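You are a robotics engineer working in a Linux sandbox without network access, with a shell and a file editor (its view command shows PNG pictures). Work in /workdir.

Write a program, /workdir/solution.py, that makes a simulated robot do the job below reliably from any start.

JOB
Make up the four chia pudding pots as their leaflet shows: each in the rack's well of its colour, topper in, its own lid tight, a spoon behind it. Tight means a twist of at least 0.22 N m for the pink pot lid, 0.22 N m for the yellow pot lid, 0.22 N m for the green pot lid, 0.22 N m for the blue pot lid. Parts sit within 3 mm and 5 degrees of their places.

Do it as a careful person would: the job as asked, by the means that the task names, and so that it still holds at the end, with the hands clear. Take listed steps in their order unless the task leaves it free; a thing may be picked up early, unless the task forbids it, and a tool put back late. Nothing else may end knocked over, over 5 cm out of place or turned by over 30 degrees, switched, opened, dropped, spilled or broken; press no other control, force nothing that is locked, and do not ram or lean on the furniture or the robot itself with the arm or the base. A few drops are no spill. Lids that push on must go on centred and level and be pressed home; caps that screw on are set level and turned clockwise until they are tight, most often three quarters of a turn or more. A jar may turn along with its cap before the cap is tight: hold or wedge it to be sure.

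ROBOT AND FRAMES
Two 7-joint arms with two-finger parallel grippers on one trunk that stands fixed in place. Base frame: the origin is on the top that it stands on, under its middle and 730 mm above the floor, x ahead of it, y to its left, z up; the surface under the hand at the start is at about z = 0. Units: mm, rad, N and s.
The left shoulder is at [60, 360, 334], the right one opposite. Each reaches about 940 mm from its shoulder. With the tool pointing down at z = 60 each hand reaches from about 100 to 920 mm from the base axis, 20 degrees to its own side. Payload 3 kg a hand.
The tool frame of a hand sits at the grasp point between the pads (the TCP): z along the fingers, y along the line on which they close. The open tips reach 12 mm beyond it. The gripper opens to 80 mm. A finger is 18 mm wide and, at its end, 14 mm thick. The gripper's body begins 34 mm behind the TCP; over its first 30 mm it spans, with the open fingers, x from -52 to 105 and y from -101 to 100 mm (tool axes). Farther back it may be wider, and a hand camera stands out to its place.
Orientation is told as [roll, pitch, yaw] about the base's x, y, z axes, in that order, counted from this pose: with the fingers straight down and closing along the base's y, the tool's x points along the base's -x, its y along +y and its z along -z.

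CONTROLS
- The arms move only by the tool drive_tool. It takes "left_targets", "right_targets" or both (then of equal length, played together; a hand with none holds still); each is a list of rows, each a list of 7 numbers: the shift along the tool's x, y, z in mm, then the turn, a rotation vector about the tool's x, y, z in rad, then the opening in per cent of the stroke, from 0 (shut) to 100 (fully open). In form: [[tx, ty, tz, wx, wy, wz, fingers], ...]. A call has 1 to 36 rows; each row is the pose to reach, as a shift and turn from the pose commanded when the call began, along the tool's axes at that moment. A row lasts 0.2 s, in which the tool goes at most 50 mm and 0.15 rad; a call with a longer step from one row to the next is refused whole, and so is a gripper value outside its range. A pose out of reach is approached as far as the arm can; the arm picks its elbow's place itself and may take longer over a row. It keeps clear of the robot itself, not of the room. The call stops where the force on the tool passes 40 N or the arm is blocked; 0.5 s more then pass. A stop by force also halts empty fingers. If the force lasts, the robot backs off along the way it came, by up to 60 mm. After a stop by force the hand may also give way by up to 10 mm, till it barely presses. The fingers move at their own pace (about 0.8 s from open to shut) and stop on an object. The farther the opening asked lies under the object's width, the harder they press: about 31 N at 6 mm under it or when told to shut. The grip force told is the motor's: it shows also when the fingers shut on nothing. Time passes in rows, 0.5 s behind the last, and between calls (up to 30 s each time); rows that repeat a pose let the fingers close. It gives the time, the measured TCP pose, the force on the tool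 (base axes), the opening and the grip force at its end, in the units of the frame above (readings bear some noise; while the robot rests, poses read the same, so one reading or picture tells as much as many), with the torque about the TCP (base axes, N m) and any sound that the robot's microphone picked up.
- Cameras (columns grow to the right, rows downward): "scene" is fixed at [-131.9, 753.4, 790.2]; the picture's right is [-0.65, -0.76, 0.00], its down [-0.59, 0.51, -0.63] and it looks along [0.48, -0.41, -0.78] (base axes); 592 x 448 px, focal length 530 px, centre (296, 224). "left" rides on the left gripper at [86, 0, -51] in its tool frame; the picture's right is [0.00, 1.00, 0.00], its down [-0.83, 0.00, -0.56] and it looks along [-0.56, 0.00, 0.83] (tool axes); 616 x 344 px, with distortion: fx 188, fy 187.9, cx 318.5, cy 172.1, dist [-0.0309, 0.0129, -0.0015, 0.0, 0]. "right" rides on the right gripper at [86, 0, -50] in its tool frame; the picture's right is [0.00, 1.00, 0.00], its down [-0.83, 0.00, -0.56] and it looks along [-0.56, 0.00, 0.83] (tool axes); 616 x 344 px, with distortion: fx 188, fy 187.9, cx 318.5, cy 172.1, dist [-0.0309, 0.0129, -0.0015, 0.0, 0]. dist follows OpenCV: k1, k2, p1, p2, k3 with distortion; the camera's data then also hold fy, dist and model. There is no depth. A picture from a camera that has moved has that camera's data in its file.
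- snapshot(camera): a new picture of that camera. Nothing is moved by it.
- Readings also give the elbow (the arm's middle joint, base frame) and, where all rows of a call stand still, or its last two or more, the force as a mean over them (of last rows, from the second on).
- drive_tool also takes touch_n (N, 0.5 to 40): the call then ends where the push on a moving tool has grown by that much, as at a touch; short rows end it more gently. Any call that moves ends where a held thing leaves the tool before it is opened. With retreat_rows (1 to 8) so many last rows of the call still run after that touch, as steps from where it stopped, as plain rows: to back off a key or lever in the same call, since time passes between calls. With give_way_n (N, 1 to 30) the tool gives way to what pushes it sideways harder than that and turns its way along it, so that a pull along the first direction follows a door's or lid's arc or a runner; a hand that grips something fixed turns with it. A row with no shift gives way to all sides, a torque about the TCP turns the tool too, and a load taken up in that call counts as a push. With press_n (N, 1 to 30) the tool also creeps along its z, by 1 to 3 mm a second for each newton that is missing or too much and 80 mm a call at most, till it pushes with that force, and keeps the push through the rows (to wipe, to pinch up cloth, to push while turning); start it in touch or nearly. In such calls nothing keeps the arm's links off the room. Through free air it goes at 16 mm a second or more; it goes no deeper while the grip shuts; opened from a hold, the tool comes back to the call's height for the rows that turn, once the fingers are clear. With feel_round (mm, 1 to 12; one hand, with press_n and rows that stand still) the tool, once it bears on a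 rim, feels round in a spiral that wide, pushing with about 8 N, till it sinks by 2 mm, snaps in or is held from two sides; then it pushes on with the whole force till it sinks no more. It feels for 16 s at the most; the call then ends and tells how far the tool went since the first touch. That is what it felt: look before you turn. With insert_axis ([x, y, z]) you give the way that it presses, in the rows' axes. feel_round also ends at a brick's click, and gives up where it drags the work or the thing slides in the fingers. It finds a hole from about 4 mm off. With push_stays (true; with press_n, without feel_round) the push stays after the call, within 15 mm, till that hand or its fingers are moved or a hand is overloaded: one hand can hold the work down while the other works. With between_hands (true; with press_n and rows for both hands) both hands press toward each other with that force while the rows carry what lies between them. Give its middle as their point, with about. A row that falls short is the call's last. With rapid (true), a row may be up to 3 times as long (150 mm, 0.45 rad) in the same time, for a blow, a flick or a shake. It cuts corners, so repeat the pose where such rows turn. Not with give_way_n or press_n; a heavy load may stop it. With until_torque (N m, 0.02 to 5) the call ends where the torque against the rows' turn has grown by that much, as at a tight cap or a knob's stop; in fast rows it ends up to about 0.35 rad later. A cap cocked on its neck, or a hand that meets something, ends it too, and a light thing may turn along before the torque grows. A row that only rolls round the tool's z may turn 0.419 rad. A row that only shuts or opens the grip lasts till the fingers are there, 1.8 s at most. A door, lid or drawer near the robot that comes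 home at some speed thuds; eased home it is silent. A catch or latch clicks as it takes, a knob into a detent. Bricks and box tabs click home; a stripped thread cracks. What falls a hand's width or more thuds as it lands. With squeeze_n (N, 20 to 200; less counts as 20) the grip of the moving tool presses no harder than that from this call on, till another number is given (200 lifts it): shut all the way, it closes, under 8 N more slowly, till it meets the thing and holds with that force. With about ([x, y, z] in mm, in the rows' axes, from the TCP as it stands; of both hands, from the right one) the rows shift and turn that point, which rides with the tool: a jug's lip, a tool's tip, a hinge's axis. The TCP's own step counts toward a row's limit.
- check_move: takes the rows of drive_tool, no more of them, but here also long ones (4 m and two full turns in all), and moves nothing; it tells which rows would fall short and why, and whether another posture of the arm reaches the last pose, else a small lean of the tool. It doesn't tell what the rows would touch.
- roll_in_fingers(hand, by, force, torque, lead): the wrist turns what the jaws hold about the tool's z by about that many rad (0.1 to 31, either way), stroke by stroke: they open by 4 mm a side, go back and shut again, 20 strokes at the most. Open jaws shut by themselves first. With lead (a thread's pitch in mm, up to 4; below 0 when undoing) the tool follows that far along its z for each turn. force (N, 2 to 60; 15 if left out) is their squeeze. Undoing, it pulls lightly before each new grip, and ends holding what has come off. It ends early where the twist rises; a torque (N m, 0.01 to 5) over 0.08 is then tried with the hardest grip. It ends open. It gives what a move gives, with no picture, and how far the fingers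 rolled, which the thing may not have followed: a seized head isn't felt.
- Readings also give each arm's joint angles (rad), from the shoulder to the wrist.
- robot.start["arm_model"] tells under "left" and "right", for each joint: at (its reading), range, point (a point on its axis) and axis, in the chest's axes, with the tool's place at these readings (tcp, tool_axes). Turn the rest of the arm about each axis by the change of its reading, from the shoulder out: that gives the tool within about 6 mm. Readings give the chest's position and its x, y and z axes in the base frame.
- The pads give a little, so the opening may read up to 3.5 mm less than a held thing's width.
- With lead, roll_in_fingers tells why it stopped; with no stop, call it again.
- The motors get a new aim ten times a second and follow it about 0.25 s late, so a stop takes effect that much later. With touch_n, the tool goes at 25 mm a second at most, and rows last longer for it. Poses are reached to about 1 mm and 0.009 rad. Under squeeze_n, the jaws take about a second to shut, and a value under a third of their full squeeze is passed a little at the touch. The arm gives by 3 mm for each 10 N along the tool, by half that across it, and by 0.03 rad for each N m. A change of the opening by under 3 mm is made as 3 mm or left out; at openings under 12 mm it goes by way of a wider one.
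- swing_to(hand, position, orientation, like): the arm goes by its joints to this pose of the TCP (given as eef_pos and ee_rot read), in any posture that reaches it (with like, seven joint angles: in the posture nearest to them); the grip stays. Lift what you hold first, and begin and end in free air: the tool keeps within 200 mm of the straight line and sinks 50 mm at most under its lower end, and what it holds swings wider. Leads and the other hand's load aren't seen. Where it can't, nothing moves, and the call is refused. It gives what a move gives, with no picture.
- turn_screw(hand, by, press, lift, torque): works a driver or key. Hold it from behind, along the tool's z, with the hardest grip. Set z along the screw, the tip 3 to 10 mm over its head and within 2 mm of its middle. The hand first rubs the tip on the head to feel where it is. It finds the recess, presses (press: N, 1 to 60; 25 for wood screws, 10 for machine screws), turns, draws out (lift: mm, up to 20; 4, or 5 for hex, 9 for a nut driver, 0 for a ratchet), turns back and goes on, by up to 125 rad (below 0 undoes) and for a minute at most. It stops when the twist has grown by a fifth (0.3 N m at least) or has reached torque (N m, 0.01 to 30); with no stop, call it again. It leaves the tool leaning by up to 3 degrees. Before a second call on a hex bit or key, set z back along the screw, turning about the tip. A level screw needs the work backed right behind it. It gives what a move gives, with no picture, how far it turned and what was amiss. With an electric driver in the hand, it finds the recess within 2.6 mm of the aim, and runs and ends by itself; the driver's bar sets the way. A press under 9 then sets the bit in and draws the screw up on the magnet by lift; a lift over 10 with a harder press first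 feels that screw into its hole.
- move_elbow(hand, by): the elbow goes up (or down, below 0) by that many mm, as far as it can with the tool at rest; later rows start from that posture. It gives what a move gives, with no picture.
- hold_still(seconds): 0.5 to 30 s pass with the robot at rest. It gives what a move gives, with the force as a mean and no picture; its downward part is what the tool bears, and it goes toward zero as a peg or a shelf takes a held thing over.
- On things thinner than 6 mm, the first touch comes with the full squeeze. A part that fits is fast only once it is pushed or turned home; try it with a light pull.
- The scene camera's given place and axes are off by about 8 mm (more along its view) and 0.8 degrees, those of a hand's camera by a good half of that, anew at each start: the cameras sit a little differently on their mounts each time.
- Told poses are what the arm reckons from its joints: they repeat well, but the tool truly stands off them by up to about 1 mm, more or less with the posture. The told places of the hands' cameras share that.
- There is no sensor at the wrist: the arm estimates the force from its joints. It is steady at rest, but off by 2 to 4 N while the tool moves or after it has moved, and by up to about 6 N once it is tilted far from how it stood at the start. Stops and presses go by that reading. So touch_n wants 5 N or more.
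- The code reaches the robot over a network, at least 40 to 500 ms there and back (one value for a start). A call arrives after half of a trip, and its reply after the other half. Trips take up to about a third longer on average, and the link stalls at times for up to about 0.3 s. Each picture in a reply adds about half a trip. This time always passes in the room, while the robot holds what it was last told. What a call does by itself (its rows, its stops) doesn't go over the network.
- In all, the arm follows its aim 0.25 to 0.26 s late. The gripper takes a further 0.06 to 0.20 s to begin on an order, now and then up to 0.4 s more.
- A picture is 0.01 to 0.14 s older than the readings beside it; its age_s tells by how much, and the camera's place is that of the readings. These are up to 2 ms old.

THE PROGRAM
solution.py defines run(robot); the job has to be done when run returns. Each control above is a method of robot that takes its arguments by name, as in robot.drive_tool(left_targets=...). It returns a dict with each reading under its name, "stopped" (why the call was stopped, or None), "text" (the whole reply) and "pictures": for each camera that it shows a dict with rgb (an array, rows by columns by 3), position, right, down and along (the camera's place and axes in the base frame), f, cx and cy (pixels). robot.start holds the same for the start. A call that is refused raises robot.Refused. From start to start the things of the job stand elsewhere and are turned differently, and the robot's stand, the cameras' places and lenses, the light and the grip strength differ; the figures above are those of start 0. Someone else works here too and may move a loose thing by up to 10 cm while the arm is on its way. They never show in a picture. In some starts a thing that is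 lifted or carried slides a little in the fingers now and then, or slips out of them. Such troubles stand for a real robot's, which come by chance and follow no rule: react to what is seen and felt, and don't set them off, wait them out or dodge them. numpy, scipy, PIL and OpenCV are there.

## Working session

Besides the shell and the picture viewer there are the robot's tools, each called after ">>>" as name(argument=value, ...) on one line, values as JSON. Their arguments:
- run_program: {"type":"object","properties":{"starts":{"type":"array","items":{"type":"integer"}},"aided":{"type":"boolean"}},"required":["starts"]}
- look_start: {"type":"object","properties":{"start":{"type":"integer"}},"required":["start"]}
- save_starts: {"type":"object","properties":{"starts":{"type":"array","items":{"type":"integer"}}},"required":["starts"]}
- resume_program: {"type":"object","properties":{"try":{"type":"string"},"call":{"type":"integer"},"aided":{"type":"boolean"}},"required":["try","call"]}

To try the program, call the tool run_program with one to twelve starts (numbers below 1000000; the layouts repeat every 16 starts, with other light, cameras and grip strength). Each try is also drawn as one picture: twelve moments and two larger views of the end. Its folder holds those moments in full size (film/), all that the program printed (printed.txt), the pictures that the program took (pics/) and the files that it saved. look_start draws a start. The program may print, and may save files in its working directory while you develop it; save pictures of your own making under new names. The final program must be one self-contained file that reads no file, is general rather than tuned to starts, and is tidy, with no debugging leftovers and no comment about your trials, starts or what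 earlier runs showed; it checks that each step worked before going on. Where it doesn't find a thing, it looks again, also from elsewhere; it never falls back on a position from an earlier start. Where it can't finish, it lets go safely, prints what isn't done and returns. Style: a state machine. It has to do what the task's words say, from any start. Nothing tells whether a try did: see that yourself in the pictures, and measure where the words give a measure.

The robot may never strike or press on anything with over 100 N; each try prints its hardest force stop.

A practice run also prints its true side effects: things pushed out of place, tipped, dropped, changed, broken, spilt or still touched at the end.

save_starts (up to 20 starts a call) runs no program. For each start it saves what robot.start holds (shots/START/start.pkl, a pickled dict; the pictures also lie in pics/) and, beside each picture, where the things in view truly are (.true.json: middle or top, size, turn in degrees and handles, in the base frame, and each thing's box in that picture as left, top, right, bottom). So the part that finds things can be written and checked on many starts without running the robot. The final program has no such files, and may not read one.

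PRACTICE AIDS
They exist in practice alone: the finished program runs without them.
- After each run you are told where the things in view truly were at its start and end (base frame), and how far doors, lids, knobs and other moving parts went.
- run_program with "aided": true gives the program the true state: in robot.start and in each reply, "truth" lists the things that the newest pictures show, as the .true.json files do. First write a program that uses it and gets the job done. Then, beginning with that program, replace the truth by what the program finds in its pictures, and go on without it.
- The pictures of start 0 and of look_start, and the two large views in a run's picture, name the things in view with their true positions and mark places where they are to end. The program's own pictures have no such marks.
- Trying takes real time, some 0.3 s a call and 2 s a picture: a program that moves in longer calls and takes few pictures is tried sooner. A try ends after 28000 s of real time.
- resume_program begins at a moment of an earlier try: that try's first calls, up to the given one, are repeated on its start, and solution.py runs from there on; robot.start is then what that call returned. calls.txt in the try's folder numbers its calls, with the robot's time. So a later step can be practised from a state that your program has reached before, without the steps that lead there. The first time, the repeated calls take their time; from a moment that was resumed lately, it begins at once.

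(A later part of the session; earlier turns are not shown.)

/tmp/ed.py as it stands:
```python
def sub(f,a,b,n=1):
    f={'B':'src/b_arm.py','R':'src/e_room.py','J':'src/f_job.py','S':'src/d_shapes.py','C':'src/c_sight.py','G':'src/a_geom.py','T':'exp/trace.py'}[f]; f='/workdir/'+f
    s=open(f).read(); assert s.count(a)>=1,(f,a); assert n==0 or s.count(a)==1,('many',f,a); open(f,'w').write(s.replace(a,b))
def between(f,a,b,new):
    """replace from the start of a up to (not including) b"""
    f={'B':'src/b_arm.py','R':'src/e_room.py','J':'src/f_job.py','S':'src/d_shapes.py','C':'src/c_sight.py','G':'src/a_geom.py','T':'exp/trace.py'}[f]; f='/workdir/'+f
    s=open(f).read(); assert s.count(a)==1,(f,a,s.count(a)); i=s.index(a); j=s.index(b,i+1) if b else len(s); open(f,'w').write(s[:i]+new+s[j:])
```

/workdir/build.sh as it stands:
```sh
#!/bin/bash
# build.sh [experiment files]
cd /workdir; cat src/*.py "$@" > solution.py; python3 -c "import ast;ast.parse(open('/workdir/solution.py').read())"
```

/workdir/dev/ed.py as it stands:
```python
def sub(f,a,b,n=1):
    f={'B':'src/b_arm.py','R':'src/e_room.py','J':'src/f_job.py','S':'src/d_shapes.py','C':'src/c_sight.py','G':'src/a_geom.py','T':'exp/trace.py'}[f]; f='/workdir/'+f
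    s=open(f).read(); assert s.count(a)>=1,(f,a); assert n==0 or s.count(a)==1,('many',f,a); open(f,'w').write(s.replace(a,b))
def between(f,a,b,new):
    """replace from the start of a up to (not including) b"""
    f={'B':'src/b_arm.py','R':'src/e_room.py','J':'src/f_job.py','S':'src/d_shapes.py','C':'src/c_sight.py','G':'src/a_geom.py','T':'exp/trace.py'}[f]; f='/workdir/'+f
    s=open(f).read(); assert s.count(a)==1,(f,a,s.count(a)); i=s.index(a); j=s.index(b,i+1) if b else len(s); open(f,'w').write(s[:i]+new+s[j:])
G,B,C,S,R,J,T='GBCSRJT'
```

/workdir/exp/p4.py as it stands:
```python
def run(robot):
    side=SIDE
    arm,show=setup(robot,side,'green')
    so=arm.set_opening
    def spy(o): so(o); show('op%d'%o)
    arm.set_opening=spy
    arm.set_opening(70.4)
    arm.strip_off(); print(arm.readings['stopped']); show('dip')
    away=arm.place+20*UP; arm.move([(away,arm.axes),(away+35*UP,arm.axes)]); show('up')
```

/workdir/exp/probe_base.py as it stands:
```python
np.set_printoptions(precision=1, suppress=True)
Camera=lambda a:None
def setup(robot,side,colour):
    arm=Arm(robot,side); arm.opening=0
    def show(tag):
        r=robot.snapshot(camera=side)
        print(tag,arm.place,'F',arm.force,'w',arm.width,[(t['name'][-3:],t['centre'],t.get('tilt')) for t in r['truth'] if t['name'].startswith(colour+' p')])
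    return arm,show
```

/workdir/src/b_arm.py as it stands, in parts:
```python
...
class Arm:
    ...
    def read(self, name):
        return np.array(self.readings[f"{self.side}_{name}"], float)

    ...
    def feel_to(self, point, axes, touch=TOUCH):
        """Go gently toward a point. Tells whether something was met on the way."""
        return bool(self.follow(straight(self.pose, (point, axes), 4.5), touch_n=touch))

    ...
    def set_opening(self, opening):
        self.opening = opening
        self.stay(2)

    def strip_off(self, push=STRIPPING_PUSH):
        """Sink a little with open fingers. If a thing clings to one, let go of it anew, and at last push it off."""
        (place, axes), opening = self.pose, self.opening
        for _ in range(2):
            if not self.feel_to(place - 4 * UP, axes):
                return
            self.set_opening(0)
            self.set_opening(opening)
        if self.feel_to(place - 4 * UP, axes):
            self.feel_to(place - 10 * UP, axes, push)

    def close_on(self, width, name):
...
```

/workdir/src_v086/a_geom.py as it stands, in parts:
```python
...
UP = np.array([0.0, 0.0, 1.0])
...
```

>>> resume_program(try="087_start1138", call=416, aided=true)

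```text
start 1138: the program ran to its end; ended at 994 s after 16 calls; force stops 0; side effects: none; picture: runs/096_start1138/film.png
truly, at the start (base frame, mm): white pot rack middle [272.0, 51.0, 20.0], turned -89.0 degrees; pink pudding pot middle [300.0, -273.0, 39.0], turned -83.0 degrees; strawberry topper middle [81.0, -221.0, 13.0], turned -115.0 degrees; bamboo spoon middle [421.0, 119.0, 20.0], turned 90.0 degrees; yellow pudding pot middle [399.0, 185.0, 39.0], turned -94.0 degrees; granola topper middle [50.0, 153.0, 13.0], turned -94.0 degrees; bamboo spoon middle [421.0, 73.0, 20.0], turned 90.0 degrees; green pudding pot middle [270.0, 363.0, 39.0], turned -152.0 degrees; strawberry topper middle [151.0, 137.0, 13.0], turned -80.0 degrees; bamboo spoon middle [421.0, 27.0, 20.0], turned 90.0 degrees; blue pudding pot middle [436.0, -142.0, 39.0], turned -96.0 degrees; granola topper middle [345.0, -196.0, 13.0], turned -92.0 degrees; bamboo spoon middle [421.0, -19.0, 20.0], turned 90.0 degrees; pink pot lid middle [161.0, 250.0, 14.0], turned -168.0 degrees; yellow pot lid middle [199.0, -205.0, 14.0], turned -123.0 degrees; green pot lid middle [458.0, -279.0, 14.0], turned -88.0 degrees
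truly, at the end (base frame, mm): white pot rack middle [271.0, 51.0, 20.0], turned -89.0 degrees; pink pudding pot middle [300.0, -273.0, 39.0], turned -83.0 degrees; strawberry topper middle [81.0, -221.0, 13.0], turned -115.0 degrees; bamboo spoon middle [421.0, 119.0, 20.0], turned 90.0 degrees; yellow pudding pot middle [399.0, 185.0, 39.0], turned -94.0 degrees; granola topper middle [48.0, 155.0, 13.0], turned -93.0 degrees; bamboo spoon middle [421.0, 73.0, 20.0], turned 90.0 degrees; green pudding pot middle [257.0, 7.0, 45.0], turned 83.0 degrees; strawberry topper middle [257.0, 7.0, 84.0], turned 177.0 degrees; bamboo spoon middle [421.0, 27.0, 20.0], turned 90.0 degrees; blue pudding pot middle [436.0, -142.0, 39.0], turned -96.0 degrees; granola topper middle [345.0, -196.0, 13.0], turned -92.0 degrees; bamboo spoon middle [421.0, -19.0, 20.0], turned 90.0 degrees; pink pot lid middle [161.0, 250.0, 14.0], turned -168.0 degrees; yellow pot lid middle [199.0, -205.0, 14.0], turned -123.0 degrees; green pot lid middle [257.0, 7.0, 91.0], turned 155.0 degrees
op70 [257.8   9.5  96.3] F [ 1.8 -2.6 -3. ] w 70.5 [('pot', [255.0, 9.0, 47.0], 4), ('lid', [253.0, 12.0, 93.0], 4)]
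op0 [258.   10.6  96.9] F [ 0.7 -3.1  2.8] w 58.8 [('pot', [258.0, 9.0, 46.0], 2), ('lid', [258.0, 11.0, 92.0], 2)]
op70 [258.1  10.6  95.9] F [ 1.1 -2.3 -0.1] w 70.5 [('pot', [255.0, 10.0, 47.0], 5), ('lid', [254.0, 13.0, 93.0], 5)]
op0 [258.1  10.1  95.7] F [ 1.  -0.9  1. ] w 58.5 [('pot', [257.0, 7.0, 45.0], 0), ('lid', [257.0, 7.0, 91.0], 0)]
op70 [258.1  10.1  95.6] F [ 0.7 -0.7  0.9] w 70.5 [('pot', [257.0, 7.0, 45.0], 0), ('lid', [257.0, 7.0, 91.0], 0)]
None
dip [258.6   9.3  93. ] F [-0.7  0.5  0.7] w 70.5 [('pot', [257.0, 7.0, 45.0], 0), ('lid', [257.0, 7.0, 91.0], 0)]
up [257.8   8.7 147.7] F [ 1.  -1.2 -2. ] w 70.5 [('pot', [257.0, 7.0, 45.0], 0), ('lid', [257.0, 7.0, 91.0], 0)]
```

```bash
cd /workdir && echo "SIDE='left'" > exp/side.py; ./build.sh exp/probe_base.py exp/side.py exp/p4.py
```

```text
(no output)
```

>>> resume_program(try="088_start1143", call=378, aided=true)

```text
start 1143: the program ran to its end; ended at 742 s after 17 calls; force stops 0; side effects: none; picture: runs/097_start1143/film.png
truly, at the start (base frame, mm): white pot rack middle [273.0, 100.0, 20.0], turned -90.0 degrees; pink pudding pot middle [271.0, -204.0, 39.0], turned -111.0 degrees; strawberry topper middle [89.0, -203.0, 13.0], turned -65.0 degrees; bamboo spoon middle [421.0, 191.0, 20.0], turned 87.0 degrees; yellow pudding pot middle [407.0, 286.0, 39.0], turned -120.0 degrees; granola topper middle [72.0, 212.0, 13.0], turned -61.0 degrees; bamboo spoon middle [419.0, 145.0, 20.0], turned 87.0 degrees; green pudding pot middle [306.0, 407.0, 39.0], turned -61.0 degrees; strawberry topper middle [165.0, 243.0, 13.0], turned -76.0 degrees; bamboo spoon middle [416.0, 99.0, 20.0], turned 87.0 degrees; blue pudding pot middle [436.0, -60.0, 39.0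], turned -120.0 degrees; granola topper middle [313.0, -120.0, 13.0], turned -86.0 degrees; bamboo spoon middle [414.0, 53.0, 20.0], turned 87.0 degrees; pink pot lid middle [180.0, 381.0, 14.0], turned -90.0 degrees; yellow pot lid middle [106.0, -8.0, 14.0], turned -90.0 degrees; green pot lid middle [473.0, -194.0, 14.0], turned -71.0 degrees
truly, at the end (base frame, mm): white pot rack middle [277.0, 100.0, 20.0], turned -90.0 degrees; strawberry topper middle [262.0, 58.0, 84.0], turned -58.0 degrees; bamboo spoon middle [421.0, 191.0, 20.0], turned 87.0 degrees; yellow pudding pot middle [262.0, 143.0, 45.0], turned 98.0 degrees; granola topper middle [262.0, -30.0, 84.0], turned -61.0 degrees; bamboo spoon middle [419.0, 145.0, 20.0], turned 87.0 degrees; green pudding pot middle [263.0, 58.0, 45.0], turned -112.0 degrees; bamboo spoon middle [416.0, 99.0, 20.0], turned 87.0 degrees; blue pudding pot middle [262.0, -29.0, 45.0], turned -170.0 degrees; granola topper middle [263.0, 143.0, 84.0], turned -178.0 degrees; bamboo spoon middle [414.0, 53.0, 20.0], turned 87.0 degrees; pink pot lid middle [367.0, 360.0, 14.0], turned -90.0 degrees; yellow pot lid middle [262.0, 143.0, 86.0], turned -19.0 degrees; green pot lid middle [263.0, 58.0, 91.0], turned -60.0 degrees; blue pot lid middle [506.0, 378.0, 14.0], turned -68.0 degrees; grey spoon comb middle [402.0, 123.0, 10.0], turned -93.0 degrees
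op70 [262.5  56.   95.8] F [ 1.1  1.9 -2.6] w 70.4 [('pot', [260.0, 55.0, 47.0], 4), ('lid', [258.0, 53.0, 93.0], 4)]
op0 [262.8  55.6  96.4] F [-0.6  0.7  2.9] w 58.6 [('pot', [263.0, 56.0, 45.0], 1), ('lid', [263.0, 55.0, 91.0], 1)]
op70 [263.   55.3  95.6] F [0.2 3.2 1.5] w 70.6 [('pot', [260.0, 55.0, 47.0], 4), ('lid', [258.0, 52.0, 93.0], 4)]
op0 [263.5  55.1  96.4] F [0.9 3.6 3.6] w 58.6 [('pot', [263.0, 56.0, 46.0], 1), ('lid', [263.0, 55.0, 92.0], 1)]
op70 [263.2  55.3  95.7] F [ 2.3  2.  -3. ] w 70.5 [('pot', [260.0, 55.0, 47.0], 4), ('lid', [258.0, 53.0, 93.0], 4)]
None
dip [262.3  56.3  85.8] F [0.  2.3 0.1] w 70.6 [('pot', [263.0, 58.0, 45.0], 0), ('lid', [263.0, 58.0, 91.0], 0)]
up [262.4  56.5 140.8] F [0.  1.  0.5] w 70.6 [('pot', [263.0, 58.0, 45.0], 0), ('lid', [263.0, 58.0, 91.0], 0)]
```

```bash
cd /workdir && python3 - <<'EOF'
exec(open('/workdir/dev/ed.py').read())
sub(B,'''        """Sink a little with open fingers. If a thing clings to one, let go of it anew, and at last push it off."""
        (place, axes), opening = self.pose, self.opening
        for _ in range(2):
            if not self.feel_to(place - 4 * UP, axes):
                return
            self.set_opening(0)
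            self.set_opening(opening)
        if self.feel_to(place - 4 * UP, axes):
            self.feel_to(place - 10 * UP, axes, push)
''','''        """Sink a little with open fingers. If a thing clings to one and holds it back, push on till it comes off."""
        place, axes = self.pose
        for _ in range(3):
            if not self.feel_to(place - 4 * UP, axes) or not self.feel_to(place - 10 * UP, axes, push):
                return
''')
EOF
awk 'length>120' src/*.py; ./build.sh exp/probe_base.py exp/side.py exp/p4.py
```

```text
(no output)
```

>>> resume_program(try="088_start1143", call=378, aided=true)

```text
start 1143: the program ran to its end; ended at 733 s after 8 calls; force stops 0; side effects: none; picture: runs/098_start1143/film.png
truly, at the start (base frame, mm): white pot rack middle [273.0, 100.0, 20.0], turned -90.0 degrees; pink pudding pot middle [271.0, -204.0, 39.0], turned -111.0 degrees; strawberry topper middle [89.0, -203.0, 13.0], turned -65.0 degrees; bamboo spoon middle [421.0, 191.0, 20.0], turned 87.0 degrees; yellow pudding pot middle [407.0, 286.0, 39.0], turned -120.0 degrees; granola topper middle [72.0, 212.0, 13.0], turned -61.0 degrees; bamboo spoon middle [419.0, 145.0, 20.0], turned 87.0 degrees; green pudding pot middle [306.0, 407.0, 39.0], turned -61.0 degrees; strawberry topper middle [165.0, 243.0, 13.0], turned -76.0 degrees; bamboo spoon middle [416.0, 99.0, 20.0], turned 87.0 degrees; blue pudding pot middle [436.0, -60.0, 39.0], turned -120.0 degrees; granola topper middle [313.0, -120.0, 13.0], turned -86.0 degrees; bamboo spoon middle [414.0, 53.0, 20.0], turned 87.0 degrees; pink pot lid middle [180.0, 381.0, 14.0], turned -90.0 degrees; yellow pot lid middle [106.0, -8.0, 14.0], turned -90.0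 degrees; green pot lid middle [473.0, -194.0, 14.0], turned -71.0 degrees
truly, at the end (base frame, mm): white pot rack middle [277.0, 100.0, 20.0], turned -90.0 degrees; strawberry topper middle [263.0, 58.0, 84.0], turned -56.0 degrees; bamboo spoon middle [421.0, 191.0, 20.0], turned 87.0 degrees; yellow pudding pot middle [262.0, 143.0, 45.0], turned 98.0 degrees; granola topper middle [262.0, -30.0, 84.0], turned -61.0 degrees; bamboo spoon middle [419.0, 145.0, 20.0], turned 87.0 degrees; green pudding pot middle [263.0, 58.0, 45.0], turned -111.0 degrees; bamboo spoon middle [416.0, 99.0, 20.0], turned 87.0 degrees; blue pudding pot middle [262.0, -29.0, 45.0], turned -170.0 degrees; granola topper middle [263.0, 143.0, 84.0], turned -178.0 degrees; bamboo spoon middle [414.0, 53.0, 20.0], turned 87.0 degrees; pink pot lid middle [367.0, 360.0, 14.0], turned -90.0 degrees; yellow pot lid middle [262.0, 143.0, 86.0], turned -19.0 degrees; green pot lid middle [263.0, 58.0, 91.0], turned -60.0 degrees; blue pot lid middle [506.0, 378.0, 14.0], turned -68.0 degrees; grey spoon comb middle [402.0, 123.0, 10.0], turned -93.0 degrees
op70 [262.5  56.   95.8] F [ 1.1  1.9 -2.6] w 70.4 [('pot', [260.0, 55.0, 47.0], 4), ('lid', [258.0, 53.0, 93.0], 4)]
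None
dip [262.2  56.2  92. ] F [-0.4  0.9 -0.5] w 70.6 [('pot', [263.0, 58.0, 45.0], 0), ('lid', [263.0, 58.0, 91.0], 0)]
up [261.7  56.3 146.9] F [ 1.  -0.6 -0.3] w 70.6 [('pot', [263.0, 58.0, 45.0], 0), ('lid', [263.0, 58.0, 91.0], 0)]
```

```bash
cd /workdir && ./build.sh && rm -rf src_v098 && cp -r src src_v098 && md5sum solution.py
```

```text
22ba6375fef73503e0820183d7744813  solution.py
```

>>> run_program(starts=[1153,1154,1155,1156,1157,1158,1159,1160,1161,1162,1163,1164])

```text
start 1153: the program ran to its end; ended at 2765 s after 1281 calls; force stops 7, the hardest at 44 N; side effects: none; picture: runs/099_start1153/film.png
truly, at the start (base frame, mm): white pot rack middle [334.0, 148.0, 20.0], turned -90.0 degrees; pink pudding pot middle [390.0, -167.0, 39.0], turned -106.0 degrees; strawberry topper middle [110.0, -144.0, 13.0], turned -77.0 degrees; bamboo spoon middle [466.0, 183.0, 20.0], turned 89.0 degrees; yellow pudding pot middle [449.0, 326.0, 39.0], turned -119.0 degrees; granola topper middle [195.0, 371.0, 13.0], turned -103.0 degrees; bamboo spoon middle [465.0, 137.0, 20.0], turned 89.0 degrees; green pudding pot middle [377.0, 461.0, 39.0], turned -89.0 degrees; strawberry topper middle [227.0, 295.0, 13.0], turned -85.0 degrees; bamboo spoon middle [464.0, 91.0, 20.0], turned 89.0 degrees; blue pudding pot middle [478.0, -68.0, 39.0], turned -109.0 degrees; granola topper middle [347.0, -84.0, 13.0], turned -163.0 degrees; bamboo spoon middle [463.0, 45.0, 20.0], turned 89.0 degrees; pink pot lid middle [198.0, 465.0, 14.0], turned -78.0 degrees; yellow pot lid middle [240.0, -107.0, 14.0], turned -66.0 degrees; green pot lid middle [470.0, -173.0, 14.0], turned 0.0 degrees
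truly, at the end (base frame, mm): white pot rack middle [350.0, 153.0, 20.0], turned -84.0 degrees; pink pudding pot middle [323.0, 280.0, 45.0], turned -6.0 degrees; strawberry topper middle [91.0, 228.0, 29.0], turned 122.0 degrees; bamboo spoon middle [466.0, 183.0, 20.0], turned 90.0 degrees; yellow pudding pot middle [332.0, 194.0, 45.0], turned 86.0 degrees; granola topper middle [348.0, -28.0, 58.0], turned -177.0 degrees; bamboo spoon middle [466.0, 137.0, 20.0], turned 90.0 degrees; green pudding pot middle [128.0, 252.0, 28.0], turned -55.0 degrees; strawberry topper middle [323.0, 280.0, 84.0], turned 125.0 degrees; bamboo spoon middle [468.0, 92.0, 20.0], turned 90.0 degrees; blue pudding pot middle [349.0, 8.0, 44.0], turned -179.0 degrees; granola topper middle [332.0, 194.0, 84.0], turned 102.0 degrees; bamboo spoon middle [473.0, 46.0, 20.0], turned 90.0 degrees; pink pot lid middle [323.0, 280.0, 86.0], turned -48.0 degrees; yellow pot lid middle [332.0, 194.0, 86.0], turned 11.0 degrees; green pot lid middle [89.0, 227.0, 30.0], turned 126.0 degrees
blue lid tight: the blue lid has not come down tight
Looking round: the right arm was stopped on its way (stopped in row 18 (right hand): the force on the tool passed its limit at 40 N (the readings are from after the stop); the commanded pose is now the measured one)
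Looking round: the left arm was stopped on its way (stopped in row 14 (left hand): the force on the tool passed its limit at 43 N (the readings are from after the stop); the commanded pose is now the measured one)
Looking round: the right arm was stopped on its way (stopped in row 14 (right hand): the force on the tool passed its limit at 40 N (the readings are from after the stop); the commanded pose is now the measured one)
Looking round: the right arm was stopped on its way (stopped in row 9 (right hand): the force on the tool passed its limit at 44 N (the readings are from after the stop); the commanded pose is now the measured one)
Looking round: the right arm was stopped on its way (stopped in row 14 (right hand): the force on the tool passed its limit at 40 N (the readings are from after the stop); the commanded pose is now the measured one)
Looking round: the fingers closed to 62 mm instead of on the blue lid
Looking round: the right arm was stopped on its way (stopped in row 11 (right hand): the force on the tool passed its limit at 40 N (the readings are from after the stop); the commanded pose is now the measured one)
Looking round: the left arm was stopped on its way (stopped in row 18 (left hand): the force on the tool passed its limit at 42 N (the readings are from after the stop); the commanded pose is now the measured one)
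green lid on: the part has not been found
blue lid on: the part has not been found
green lid on: the part has not been found
blue lid on: the part has not been found
green lid on: the part has not been found
Not done: spoon behind the pink pot; spoon facing the pink pot; spoon behind the yellow pot; spoon facing the yellow pot; green lid on; green lid tight; spoon behind the green pot; spoon facing the green pot; blue lid on; blue lid tight; spoon behind the blue pot; spoon facing the blue pot

start 1154: the program ran to its end; ended at 1385 s after 739 calls; force stops 3, the hardest at 44 N; side effects: none; picture: runs/099_start1154/film.png
truly, at the start (base frame, mm): white pot rack middle [272.0, 51.0, 20.0], turned -89.0 degrees; pink pudding pot middle [300.0, -273.0, 39.0], turned -83.0 degrees; strawberry topper middle [81.0, -221.0, 13.0], turned -115.0 degrees; bamboo spoon middle [421.0, 119.0, 20.0], turned 90.0 degrees; yellow pudding pot middle [399.0, 185.0, 39.0], turned -94.0 degrees; granola topper middle [50.0, 153.0, 13.0], turned -94.0 degrees; bamboo spoon middle [421.0, 73.0, 20.0], turned 90.0 degrees; green pudding pot middle [270.0, 363.0, 39.0], turned -152.0 degrees; strawberry topper middle [151.0, 137.0, 13.0], turned -80.0 degrees; bamboo spoon middle [421.0, 27.0, 20.0], turned 90.0 degrees; blue pudding pot middle [436.0, -142.0, 39.0], turned -96.0 degrees; granola topper middle [345.0, -196.0, 13.0], turned -92.0 degrees; bamboo spoon middle [421.0, -19.0, 20.0], turned 90.0 degrees; pink pot lid middle [161.0, 250.0, 14.0], turned -168.0 degrees; yellow pot lid middle [199.0, -205.0, 14.0], turned -123.0 degrees; green pot lid middle [458.0, -279.0, 14.0], turned -88.0 degrees
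truly, at the end (base frame, mm): white pot rack middle [275.0, 48.0, 20.0], turned -89.0 degrees; pink pudding pot middle [259.0, 177.0, 45.0], turned 113.0 degrees; strawberry topper middle [259.0, 177.0, 84.0], turned 119.0 degrees; bamboo spoon middle [314.0, 177.0, 66.0], turned 91.0 degrees; yellow pudding pot middle [260.0, 90.0, 45.0], turned 177.0 degrees; granola topper middle [263.0, -82.0, 84.0], turned 107.0 degrees; bamboo spoon middle [315.0, 91.0, 66.0], turned 91.0 degrees; green pudding pot middle [261.0, 5.0, 45.0], turned 37.0 degrees; strawberry topper middle [262.0, 5.0, 84.0], turned -111.0 degrees; bamboo spoon middle [318.0, -81.0, 66.0], turned 91.0 degrees; blue pudding pot middle [263.0, -82.0, 45.0], turned 86.0 degrees; granola topper middle [260.0, 91.0, 84.0], turned -121.0 degrees; bamboo spoon middle [317.0, 5.0, 66.0], turned 91.0 degrees; pink pot lid middle [259.0, 177.0, 86.0], turned 39.0 degrees; yellow pot lid middle [260.0, 90.0, 86.0], turned -9.0 degrees; green pot lid middle [261.0, 5.0, 86.0], turned 44.0 degrees
All four pots are made up.

start 1155: the program ran to its end; ended at 1487 s after 766 calls; force stops 0; side effects: none; picture: runs/099_start1155/film.png
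truly, at the start (base frame, mm): white pot rack middle [323.0, 150.0, 20.0], turned -90.0 degrees; strawberry topper middle [115.0, -89.0, 13.0], turned -64.0 degrees; bamboo spoon middle [457.0, 176.0, 20.0], turned 89.0 degrees; yellow pudding pot middle [478.0, 306.0, 39.0], turned -102.0 degrees; bamboo spoon middle [457.0, 130.0, 20.0], turned 89.0 degrees; green pudding pot middle [326.0, 476.0, 39.0], turned 101.0 degrees; strawberry topper middle [201.0, 332.0, 13.0], turned -74.0 degrees; bamboo spoon middle [456.0, 84.0, 20.0], turned 89.0 degrees; blue pudding pot middle [460.0, -54.0, 39.0], turned -94.0 degrees; granola topper middle [384.0, -67.0, 13.0], turned -101.0 degrees; bamboo spoon middle [456.0, 38.0, 20.0], turned 89.0 degrees; pink pot lid middle [193.0, 431.0, 14.0], turned -27.0 degrees; green pot lid middle [514.0, -184.0, 14.0], turned -111.0 degrees; blue pot lid middle [445.0, 406.0, 14.0], turned -114.0 degrees; pudding leaflet middle [630.0, 159.0, 89.0], turned -90.0 degrees; third window handle middle [779.0, 356.0, 547.0], turned to 0.0 degrees (shut 0.0, open 90.0)
truly, at the end (base frame, mm): white pot rack middle [325.0, 149.0, 20.0], turned -90.0 degrees; pink pudding pot middle [310.0, 278.0, 45.0], turned 88.0 degrees; strawberry topper middle [310.0, 105.0, 84.0], turned -131.0 degrees; bamboo spoon middle [365.0, 279.0, 66.0], turned 90.0 degrees; yellow pudding pot middle [310.0, 191.0, 45.0], turned -90.0 degrees; granola topper middle [310.0, 19.0, 84.0], turned -170.0 degrees; bamboo spoon middle [365.0, 191.0, 66.0], turned 90.0 degrees; green pudding pot middle [310.0, 105.0, 45.0], turned -76.0 degrees; strawberry topper middle [311.0, 278.0, 84.0], turned 113.0 degrees; bamboo spoon middle [365.0, 19.0, 66.0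], turned 90.0 degrees; blue pudding pot middle [311.0, 19.0, 45.0], turned 146.0 degrees; granola topper middle [310.0, 191.0, 84.0], turned -158.0 degrees; bamboo spoon middle [365.0, 105.0, 66.0], turned 90.0 degrees; pink pot lid middle [310.0, 278.0, 86.0], turned 134.0 degrees; yellow pot lid middle [310.0, 191.0, 86.0], turned 60.0 degrees; green pot lid middle [310.0, 105.0, 86.0], turned 25.0 degrees
truly, parts that move: third window handle turns from 0 (shut) to 90 (open) degrees: 0 at the start, 0 to 0 on the way, 0 at the end
All four pots are made up.

start 1156: the program ran to its end; ended at 1368 s after 734 calls; force stops 0; side effects: none; picture: runs/099_start1156/film.png
truly, at the start (base frame, mm): white pot rack middle [323.0, 350.0, 20.0], turned -90.0 degrees; pink pudding pot middle [392.0, 34.0, 39.0], turned -29.0 degrees; bamboo spoon middle [460.0, 412.0, 20.0], turned 92.0 degrees; yellow pudding pot middle [484.0, 493.0, 39.0], turned -86.0 degrees; granola topper middle [128.0, 526.0, 13.0], turned -92.0 degrees; bamboo spoon middle [461.0, 366.0, 20.0], turned 92.0 degrees; green pudding pot middle [341.0, 666.0, 39.0], turned -91.0 degrees; strawberry topper middle [363.0, 590.0, 13.0], turned -66.0 degrees; bamboo spoon middle [463.0, 320.0, 20.0], turned 92.0 degrees; blue pudding pot middle [444.0, 184.0, 39.0], turned -60.0 degrees; granola topper middle [353.0, 135.0, 13.0], turned -93.0 degrees; bamboo spoon middle [464.0, 274.0, 20.0], turned 92.0 degrees; pink pot lid middle [152.0, 626.0, 14.0], turned -82.0 degrees; yellow pot lid middle [185.0, 243.0, 14.0], turned -100.0 degrees; green pot lid middle [499.0, 51.0, 14.0], turned -70.0 degrees; blue pot lid middle [548.0, 645.0, 14.0], turned -94.0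 degrees
truly, at the end (base frame, mm): white pot rack middle [328.0, 356.0, 20.0], turned -90.0 degrees; pink pudding pot middle [313.0, 486.0, 45.0], turned 87.0 degrees; strawberry topper middle [314.0, 313.0, 84.0], turned 91.0 degrees; bamboo spoon middle [369.0, 400.0, 66.0], turned 90.0 degrees; yellow pudding pot middle [314.0, 400.0, 45.0], turned -7.0 degrees; granola topper middle [313.0, 399.0, 84.0], turned 156.0 degrees; bamboo spoon middle [369.0, 485.0, 66.0], turned 91.0 degrees; green pudding pot middle [314.0, 314.0, 45.0], turned 54.0 degrees; strawberry topper middle [313.0, 486.0, 84.0], turned 71.0 degrees; bamboo spoon middle [369.0, 228.0, 66.0], turned 90.0 degrees; blue pudding pot middle [314.0, 228.0, 45.0], turned 144.0 degrees; granola topper middle [314.0, 227.0, 84.0], turned -166.0 degrees; bamboo spoon middle [369.0, 313.0, 66.0], turned 90.0 degrees; pink pot lid middle [313.0, 486.0, 86.0], turned -62.0 degrees; yellow pot lid middle [314.0, 400.0, 86.0], turned 121.0 degrees; green pot lid middle [314.0, 314.0, 86.0], turned 58.0 degrees
topper in the yellow pot: the fingers closed to 0 mm instead of on the granola topper
All four pots are made up.

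start 1157: the program ran to its end; ended at 1429 s after 753 calls; force stops 0; side effects: none; picture: runs/099_start1157/film.png
truly, at the start (base frame, mm): white pot rack middle [323.0, 50.0, 20.0], turned -90.0 degrees; pink pudding pot middle [360.0, -259.0, 39.0], turned -105.0 degrees; strawberry topper middle [154.0, -242.0, 13.0], turned -107.0 degrees; bamboo spoon middle [467.0, 124.0, 20.0], turned 83.0 degrees; yellow pudding pot middle [494.0, 216.0, 39.0], turned -113.0 degrees; granola topper middle [186.0, 226.0, 13.0], turned -123.0 degrees; bamboo spoon middle [461.0, 79.0, 20.0], turned 83.0 degrees; green pudding pot middle [347.0, 357.0, 39.0], turned -94.0 degrees; strawberry topper middle [324.0, 285.0, 13.0], turned -90.0 degrees; bamboo spoon middle [456.0, 33.0, 20.0], turned 83.0 degrees; blue pudding pot middle [424.0, -115.0, 39.0], turned -67.0 degrees; granola topper middle [330.0, -174.0, 13.0], turned -86.0 degrees; bamboo spoon middle [450.0, -12.0, 20.0], turned 83.0 degrees; pink pot lid middle [233.0, 368.0, 14.0], turned -80.0 degrees; yellow pot lid middle [219.0, -96.0, 14.0], turned -97.0 degrees; green pot lid middle [552.0, -267.0, 14.0], turned -115.0 degrees
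truly, at the end (base frame, mm): white pot rack middle [327.0, 49.0, 20.0], turned -90.0 degrees; pink pudding pot middle [313.0, 178.0, 45.0], turned 60.0 degrees; strawberry topper middle [310.0, 5.0, 84.0], turned 125.0 degrees; bamboo spoon middle [367.0, -81.0, 66.0], turned 90.0 degrees; yellow pudding pot middle [312.0, 92.0, 45.0], turned -168.0 degrees; granola topper middle [312.0, -80.0, 84.0], turned 122.0 degrees; bamboo spoon middle [367.0, 91.0, 66.0], turned 90.0 degrees; green pudding pot middle [311.0, 6.0, 45.0], turned -28.0 degrees; strawberry topper middle [312.0, 178.0, 84.0], turned 136.0 degrees; bamboo spoon middle [367.0, 5.0, 66.0], turned 90.0 degrees; blue pudding pot middle [312.0, -80.0, 45.0], turned -151.0 degrees; granola topper middle [312.0, 92.0, 84.0], turned 152.0 degrees; bamboo spoon middle [368.0, 177.0, 66.0], turned 90.0 degrees; pink pot lid middle [313.0, 178.0, 86.0], turned 98.0 degrees; yellow pot lid middle [312.0, 92.0, 86.0], turned 101.0 degrees; green pot lid middle [311.0, 6.0, 86.0], turned 130.0 degrees
topper in the green pot: the right arm was stopped on its way (stopped in row 4 (right hand): the held thing left the tool; the commanded pose is now the measured one)
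All four pots are made up.

start 1158: the program ran to its end; ended at 1609 s after 739 calls; force stops 0; side effects: none; picture: runs/099_start1158/film.png
truly, at the start (base frame, mm): white pot rack middle [314.0, 152.0, 20.0], turned -91.0 degrees; pink pudding pot middle [346.0, -154.0, 39.0], turned -79.0 degrees; strawberry topper middle [169.0, -140.0, 13.0], turned 91.0 degrees; bamboo spoon middle [473.0, 203.0, 20.0], turned 88.0 degrees; yellow pudding pot middle [491.0, 304.0, 39.0], turned -74.0 degrees; granola topper middle [181.0, 267.0, 13.0], turned -94.0 degrees; bamboo spoon middle [471.0, 157.0, 20.0], turned 88.0 degrees; green pudding pot middle [393.0, 454.0, 39.0], turned -62.0 degrees; strawberry topper middle [313.0, 402.0, 13.0], turned -90.0 degrees; bamboo spoon middle [469.0, 111.0, 20.0], turned 88.0 degrees; blue pudding pot middle [501.0, -45.0, 39.0], turned -92.0 degrees; granola topper middle [330.0, -73.0, 13.0], turned -92.0 degrees; bamboo spoon middle [467.0, 65.0, 20.0], turned 88.0 degrees; pink pot lid middle [212.0, 469.0, 14.0], turned -92.0 degrees; yellow pot lid middle [164.0, -47.0, 14.0], turned -73.0 degrees; green pot lid middle [477.0, -153.0, 14.0], turned -85.0 degrees
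truly, at the end (base frame, mm): white pot rack middle [319.0, 149.0, 20.0], turned -92.0 degrees; pink pudding pot middle [309.0, 279.0, 45.0], turned 66.0 degrees; strawberry topper middle [304.0, 106.0, 84.0], turned -25.0 degrees; bamboo spoon middle [364.0, 278.0, 66.0], turned 88.0 degrees; yellow pudding pot middle [306.0, 193.0, 45.0], turned -71.0 degrees; granola topper middle [301.0, 20.0, 84.0], turned 151.0 degrees; bamboo spoon middle [361.0, 191.0, 66.0], turned 88.0 degrees; green pudding pot middle [304.0, 106.0, 45.0], turned 123.0 degrees; strawberry topper middle [309.0, 279.0, 84.0], turned 94.0 degrees; bamboo spoon middle [356.0, 19.0, 66.0], turned 88.0 degrees; blue pudding pot middle [301.0, 20.0, 45.0], turned 114.0 degrees; granola topper middle [306.0, 193.0, 84.0], turned -129.0 degrees; bamboo spoon middle [359.0, 105.0, 66.0], turned 88.0 degrees; pink pot lid middle [309.0, 279.0, 86.0], turned -45.0 degrees; yellow pot lid middle [306.0, 193.0, 86.0], turned 23.0 degrees; green pot lid middle [304.0, 106.0, 86.0], turned 101.0 degrees
All four pots are made up.

start 1159: the program ran to its end; ended at 1730 s after 884 calls; force stops 0; side effects: none; picture: runs/099_start1159/film.png
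truly, at the start (base frame, mm): white pot rack middle [273.0, 100.0, 20.0], turned -90.0 degrees; pink pudding pot middle [271.0, -204.0, 39.0], turned -111.0 degrees; strawberry topper middle [89.0, -203.0, 13.0], turned -65.0 degrees; bamboo spoon middle [421.0, 191.0, 20.0], turned 87.0 degrees; yellow pudding pot middle [407.0, 286.0, 39.0], turned -120.0 degrees; granola topper middle [72.0, 212.0, 13.0], turned -61.0 degrees; bamboo spoon middle [419.0, 145.0, 20.0], turned 87.0 degrees; green pudding pot middle [306.0, 407.0, 39.0], turned -61.0 degrees; strawberry topper middle [165.0, 243.0, 13.0], turned -76.0 degrees; bamboo spoon middle [416.0, 99.0, 20.0], turned 87.0 degrees; blue pudding pot middle [436.0, -60.0, 39.0], turned -120.0 degrees; granola topper middle [313.0, -120.0, 13.0], turned -86.0 degrees; bamboo spoon middle [414.0, 53.0, 20.0], turned 87.0 degrees; pink pot lid middle [180.0, 381.0, 14.0], turned -90.0 degrees; yellow pot lid middle [106.0, -8.0, 14.0], turned -90.0 degrees; green pot lid middle [473.0, -194.0, 14.0], turned -71.0 degrees
truly, at the end (base frame, mm): white pot rack middle [275.0, 102.0, 20.0], turned -90.0 degrees; pink pudding pot middle [260.0, 231.0, 45.0], turned 54.0 degrees; strawberry topper middle [259.0, 60.0, 84.0], turned 169.0 degrees; bamboo spoon middle [315.0, 145.0, 66.0], turned 90.0 degrees; yellow pudding pot middle [260.0, 145.0, 45.0], turned 75.0 degrees; granola topper middle [261.0, -28.0, 84.0], turned -165.0 degrees; bamboo spoon middle [315.0, 231.0, 66.0], turned 90.0 degrees; green pudding pot middle [259.0, 59.0, 45.0], turned 124.0 degrees; strawberry topper middle [260.0, 231.0, 84.0], turned 128.0 degrees; bamboo spoon middle [315.0, 59.0, 66.0], turned 90.0 degrees; blue pudding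 pot middle [260.0, -28.0, 45.0], turned 87.0 degrees; granola topper middle [260.0, 145.0, 84.0], turned 148.0 degrees; bamboo spoon middle [315.0, -28.0, 66.0], turned 90.0 degrees; pink pot lid middle [260.0, 231.0, 86.0], turned 28.0 degrees; yellow pot lid middle [260.0, 145.0, 86.0], turned 127.0 degrees; green pot lid middle [259.0, 59.0, 86.0], turned 68.0 degrees
blue pot in its well: the left arm was stopped on its way (stopped in row 4 (left hand): the held thing left the tool; the commanded pose is now the measured one)
blue lid on: the left arm was stopped on its way (stopped in row 4 (left hand): the held thing left the tool; the commanded pose is now the measured one)
All four pots are made up.

start 1160: the program ran to its end; ended at 1790 s after 814 calls; force stops 1, the hardest at 40 N; side effects: none; picture: runs/099_start1160/film.png
truly, at the start (base frame, mm): white pot rack middle [323.0, 250.0, 20.0], turned -90.0 degrees; pink pudding pot middle [333.0, -55.0, 39.0], turned -93.0 degrees; strawberry topper middle [139.0, -22.0, 13.0], turned -114.0 degrees; bamboo spoon middle [464.0, 313.0, 20.0], turned 89.0 degrees; yellow pudding pot middle [499.0, 389.0, 39.0], turned -93.0 degrees; granola topper middle [209.0, 349.0, 13.0], turned -27.0 degrees; bamboo spoon middle [463.0, 267.0, 20.0], turned 89.0 degrees; green pudding pot middle [427.0, 444.0, 39.0], turned -93.0 degrees; strawberry topper middle [343.0, 480.0, 13.0], turned -103.0 degrees; bamboo spoon middle [463.0, 221.0, 20.0], turned 89.0 degrees; blue pudding pot middle [453.0, 60.0, 39.0], turned -117.0 degrees; granola topper middle [365.0, 27.0, 13.0], turned -86.0 degrees; bamboo spoon middle [462.0, 175.0, 20.0], turned 89.0 degrees; yellow pot lid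 middle [195.0, 131.0, 14.0], turned -103.0 degrees; green pot lid middle [548.0, -56.0, 14.0], turned -83.0 degrees; blue pot lid middle [520.0, 567.0, 14.0], turned -63.0 degrees
truly, at the end (base frame, mm): white pot rack middle [336.0, 244.0, 20.0], turned -98.0 degrees; pink pudding pot middle [340.0, 375.0, 45.0], turned 71.0 degrees; strawberry topper middle [315.0, 203.0, 84.0], turned 67.0 degrees; bamboo spoon middle [395.0, 366.0, 66.0], turned 82.0 degrees; yellow pudding pot middle [328.0, 290.0, 45.0], turned -67.0 degrees; granola topper middle [303.0, 118.0, 84.0], turned -22.0 degrees; bamboo spoon middle [382.0, 281.0, 66.0], turned 82.0 degrees; green pudding pot middle [316.0, 204.0, 45.0], turned 111.0 degrees; strawberry topper middle [340.0, 375.0, 84.0], turned 129.0 degrees; bamboo spoon middle [370.0, 196.0, 66.0], turned 81.0 degrees; blue pudding pot middle [303.0, 118.0, 45.0], turned 114.0 degrees; granola topper middle [328.0, 290.0, 84.0], turned 176.0 degrees; bamboo spoon middle [357.0, 110.0, 66.0], turned 82.0 degrees; pink pot lid middle [340.0, 375.0, 86.0], turned 163.0 degrees; yellow pot lid middle [328.0, 290.0, 86.0], turned 122.0 degrees; green pot lid middle [316.0, 204.0, 86.0], turned -10.0 degrees
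All four pots are made up.

start 1161: the program ran to its end; ended at 1481 s after 791 calls; force stops 0; side effects: none; picture: runs/099_start1161/film.png
truly, at the start (base frame, mm): white pot rack middle [323.0, 350.0, 20.0], turned -90.0 degrees; pink pudding pot middle [393.0, 56.0, 39.0], turned -93.0 degrees; bamboo spoon middle [467.0, 410.0, 20.0], turned 90.0 degrees; yellow pudding pot middle [473.0, 572.0, 39.0], turned -122.0 degrees; granola topper middle [161.0, 510.0, 13.0], turned -113.0 degrees; bamboo spoon middle [467.0, 364.0, 20.0], turned 90.0 degrees; green pudding pot middle [327.0, 662.0, 39.0], turned -92.0 degrees; strawberry topper middle [321.0, 572.0, 13.0], turned -73.0 degrees; bamboo spoon middle [467.0, 318.0, 20.0], turned 90.0 degrees; blue pudding pot middle [492.0, 148.0, 39.0], turned -75.0 degrees; granola topper middle [332.0, 136.0, 13.0], turned -86.0 degrees; bamboo spoon middle [467.0, 272.0, 20.0], turned 90.0 degrees; pink pot lid middle [177.0, 628.0, 14.0], turned 97.0 degrees; yellow pot lid middle [184.0, 216.0, 14.0], turned -72.0 degrees; green pot lid middle [555.0, 43.0, 14.0], turned -69.0 degrees; blue pot lid middle [482.0, 669.0, 14.0], turned -71.0 degrees
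truly, at the end (base frame, mm): white pot rack middle [326.0, 352.0, 20.0], turned -90.0 degrees; pink pudding pot middle [311.0, 481.0, 45.0], turned -142.0 degrees; strawberry topper middle [311.0, 309.0, 84.0], turned 63.0 degrees; bamboo spoon middle [367.0, 481.0, 66.0], turned 90.0 degrees; yellow pudding pot middle [311.0, 396.0, 45.0], turned 67.0 degrees; granola topper middle [310.0, 223.0, 84.0], turned 37.0 degrees; bamboo spoon middle [366.0, 395.0, 66.0], turned 90.0 degrees; green pudding pot middle [311.0, 310.0, 45.0], turned 6.0 degrees; strawberry topper middle [310.0, 481.0, 84.0], turned 111.0 degrees; bamboo spoon middle [366.0, 223.0, 66.0], turned 90.0 degrees; blue pudding pot middle [311.0, 223.0, 45.0], turned -23.0 degrees; granola topper middle [312.0, 396.0, 84.0], turned -96.0 degrees; bamboo spoon middle [366.0, 309.0, 66.0], turned 90.0 degrees; pink pot lid middle [311.0, 481.0, 86.0], turned -176.0 degrees; yellow pot lid middle [311.0, 396.0, 86.0], turned 131.0 degrees; green pot lid middle [311.0, 310.0, 86.0], turned 121.0 degrees
All four pots are made up.

start 1162: the program ran to its end; ended at 1441 s after 708 calls; force stops 0; side effects: none; picture: runs/099_start1162/film.png
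truly, at the start (base frame, mm): white pot rack middle [323.0, 350.0, 20.0], turned -90.0 degrees; pink pudding pot middle [345.0, 40.0, 39.0], turned -95.0 degrees; strawberry topper middle [141.0, 47.0, 13.0], turned 139.0 degrees; bamboo spoon middle [468.0, 425.0, 20.0], turned 86.0 degrees; yellow pudding pot middle [500.0, 567.0, 39.0], turned -99.0 degrees; granola topper middle [174.0, 485.0, 13.0], turned -77.0 degrees; bamboo spoon middle [466.0, 379.0, 20.0], turned 86.0 degrees; green pudding pot middle [365.0, 651.0, 39.0], turned -70.0 degrees; strawberry topper middle [232.0, 578.0, 13.0], turned -88.0 degrees; bamboo spoon middle [463.0, 333.0, 20.0], turned 86.0 degrees; blue pudding pot middle [462.0, 134.0, 39.0], turned -60.0 degrees; granola topper middle [362.0, 118.0, 13.0], turned -88.0 degrees; bamboo spoon middle [460.0, 287.0, 20.0], turned 86.0 degrees; yellow pot lid middle [127.0, 205.0, 14.0], turned -118.0 degrees; green pot lid middle [554.0, 29.0, 14.0], turned -93.0 degrees; blue pot lid middle [469.0, 659.0, 14.0], turned 104.0 degrees
truly, at the end (base frame, mm): white pot rack middle [326.0, 351.0, 20.0], turned -90.0 degrees; pink pudding pot middle [311.0, 480.0, 45.0], turned -74.0 degrees; strawberry topper middle [311.0, 309.0, 84.0], turned 33.0 degrees; bamboo spoon middle [366.0, 309.0, 66.0], turned 90.0 degrees; yellow pudding pot middle [311.0, 395.0, 45.0], turned 71.0 degrees; granola topper middle [311.0, 223.0, 84.0], turned 36.0 degrees; bamboo spoon middle [366.0, 395.0, 66.0], turned 91.0 degrees; green pudding pot middle [311.0, 309.0, 45.0], turned 124.0 degrees; strawberry topper middle [311.0, 480.0, 84.0], turned 133.0 degrees; bamboo spoon middle [366.0, 223.0, 66.0], turned 90.0 degrees; blue pudding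 pot middle [311.0, 223.0, 45.0], turned 152.0 degrees; granola topper middle [312.0, 395.0, 84.0], turned -148.0 degrees; bamboo spoon middle [366.0, 481.0, 66.0], turned 90.0 degrees; pink pot lid middle [311.0, 480.0, 86.0], turned 11.0 degrees; yellow pot lid middle [311.0, 395.0, 86.0], turned 43.0 degrees; green pot lid middle [311.0, 309.0, 86.0], turned -156.0 degrees
yellow pot in its well: the left arm cannot go on
All four pots are made up.

start 1163: the program ran to its end; ended at 1416 s after 748 calls; force stops 0; side effects: none; picture: runs/099_start1163/film.png
truly, at the start (base frame, mm): white pot rack middle [323.0, 50.0, 20.0], turned -90.0 degrees; pink pudding pot middle [399.0, -268.0, 39.0], turned -103.0 degrees; strawberry topper middle [299.0, -242.0, 13.0], turned -85.0 degrees; bamboo spoon middle [452.0, 132.0, 20.0], turned 91.0 degrees; yellow pudding pot middle [482.0, 209.0, 39.0], turned -77.0 degrees; granola topper middle [214.0, 128.0, 13.0], turned -107.0 degrees; bamboo spoon middle [453.0, 86.0, 20.0], turned 91.0 degrees; green pudding pot middle [306.0, 354.0, 39.0], turned 125.0 degrees; strawberry topper middle [369.0, 268.0, 13.0], turned -77.0 degrees; bamboo spoon middle [454.0, 40.0, 20.0], turned 91.0 degrees; blue pudding pot middle [441.0, -111.0, 39.0], turned -83.0 degrees; granola topper middle [336.0, -167.0, 13.0], turned -87.0 degrees; bamboo spoon middle [454.0, -6.0, 20.0], turned 91.0 degrees; pink pot lid middle [180.0, 259.0, 14.0], turned 25.0 degrees; green pot lid middle [482.0, -193.0, 14.0], turned -88.0 degrees; blue pot lid middle [462.0, 381.0, 14.0], turned -88.0 degrees
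truly, at the end (base frame, mm): white pot rack middle [327.0, 50.0, 20.0], turned -91.0 degrees; pink pudding pot middle [314.0, 179.0, 45.0], turned 90.0 degrees; strawberry topper middle [311.0, 8.0, 84.0], turned 109.0 degrees; bamboo spoon middle [367.0, 7.0, 66.0], turned 89.0 degrees; yellow pudding pot middle [313.0, 94.0, 45.0], turned -180.0 degrees; granola topper middle [310.0, -79.0, 84.0], turned 104.0 degrees; bamboo spoon middle [370.0, 178.0, 66.0], turned 89.0 degrees; green pudding pot middle [311.0, 8.0, 45.0], turned -51.0 degrees; strawberry topper middle [314.0, 180.0, 84.0], turned -133.0 degrees; bamboo spoon middle [368.0, 93.0, 66.0], turned 89.0 degrees; blue pudding pot middle [311.0, -79.0, 45.0], turned 170.0 degrees; granola topper middle [313.0, 94.0, 84.0], turned 148.0 degrees; bamboo spoon middle [365.0, -79.0, 66.0], turned 89.0 degrees; pink pot lid middle [314.0, 179.0, 86.0], turned -149.0 degrees; yellow pot lid middle [313.0, 94.0, 86.0], turned 89.0 degrees; green pot lid middle [311.0, 8.0, 86.0], turned 30.0 degrees
blue pot in its well: the fingers closed to 0 mm instead of on the blue pot
All four pots are made up.

start 1164: the program ran to its end; ended at 1974 s after 937 calls; force stops 4, the hardest at 44 N; side effects: none; picture: runs/099_start1164/film.png
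truly, at the start (base frame, mm): white pot rack middle [336.0, 51.0, 20.0], turned -90.0 degrees; pink pudding pot middle [381.0, -257.0, 39.0], turned -86.0 degrees; strawberry topper middle [133.0, -224.0, 13.0], turned -61.0 degrees; bamboo spoon middle [471.0, 119.0, 20.0], turned 90.0 degrees; yellow pudding pot middle [483.0, 253.0, 39.0], turned -95.0 degrees; granola topper middle [184.0, 194.0, 13.0], turned -105.0 degrees; bamboo spoon middle [471.0, 73.0, 20.0], turned 90.0 degrees; green pudding pot middle [347.0, 352.0, 39.0], turned -102.0 degrees; strawberry topper middle [329.0, 271.0, 13.0], turned -79.0 degrees; bamboo spoon middle [471.0, 27.0, 20.0], turned 90.0 degrees; blue pudding pot middle [462.0, -135.0, 39.0], turned -97.0 degrees; granola topper middle [319.0, -165.0, 13.0], turned -95.0 degrees; bamboo spoon middle [471.0, -19.0, 20.0], turned 90.0 degrees; pink pot lid middle [193.0, 352.0, 14.0], turned -54.0 degrees; yellow pot lid middle [206.0, -96.0, 14.0], turned 174.0 degrees; green pot lid middle [504.0, -256.0, 14.0], turned -96.0 degrees
truly, at the end (base frame, mm): white pot rack middle [340.0, 43.0, 20.0], turned -91.0 degrees; pink pudding pot middle [328.0, 173.0, 45.0], turned 24.0 degrees; strawberry topper middle [133.0, -224.0, 13.0], turned -61.0 degrees; bamboo spoon middle [383.0, 172.0, 66.0], turned 89.0 degrees; yellow pudding pot middle [326.0, 87.0, 45.0], turned -158.0 degrees; granola topper middle [324.0, -85.0, 84.0], turned -130.0 degrees; bamboo spoon middle [381.0, 86.0, 66.0], turned 89.0 degrees; green pudding pot middle [422.0, 197.0, 27.0], turned -178.0 degrees; strawberry topper middle [328.0, 173.0, 84.0], turned 75.0 degrees; bamboo spoon middle [379.0, -86.0, 66.0], turned 90.0 degrees; blue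 pudding pot middle [324.0, -86.0, 45.0], turned 119.0 degrees; granola topper middle [325.0, 87.0, 84.0], turned 85.0 degrees; bamboo spoon middle [471.0, -19.0, 20.0], turned 90.0 degrees; pink pot lid middle [328.0, 173.0, 86.0], turned 11.0 degrees; yellow pot lid middle [326.0, 87.0, 86.0], turned -29.0 degrees; green pot lid middle [504.0, -256.0, 14.0], turned -96.0 degrees
pink pot in its well: the right arm was stopped on its way (stopped in row 4 (right hand): the held thing left the tool; the commanded pose is now the measured one)
green pot in its well: the fingers closed to 0 mm instead of on the green pot
green pot in its well: the left arm was stopped on its way (stopped in row 4 (left hand): the held thing left the tool; the commanded pose is now the measured one)
Looking round: the right arm was stopped on its way (stopped in row 4 (right hand): the held thing left the tool; the commanded pose is now the measured one)
green pot in its well: the part has not been found
green pot in its well: the part has not been found
green pot in its well: the part has not been found
pink lid tight: the pink lid has not come down tight
Not done: green pot in its well; topper in the green pot; green lid on; green lid tight; spoon behind the green pot; spoon facing the green pot
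```

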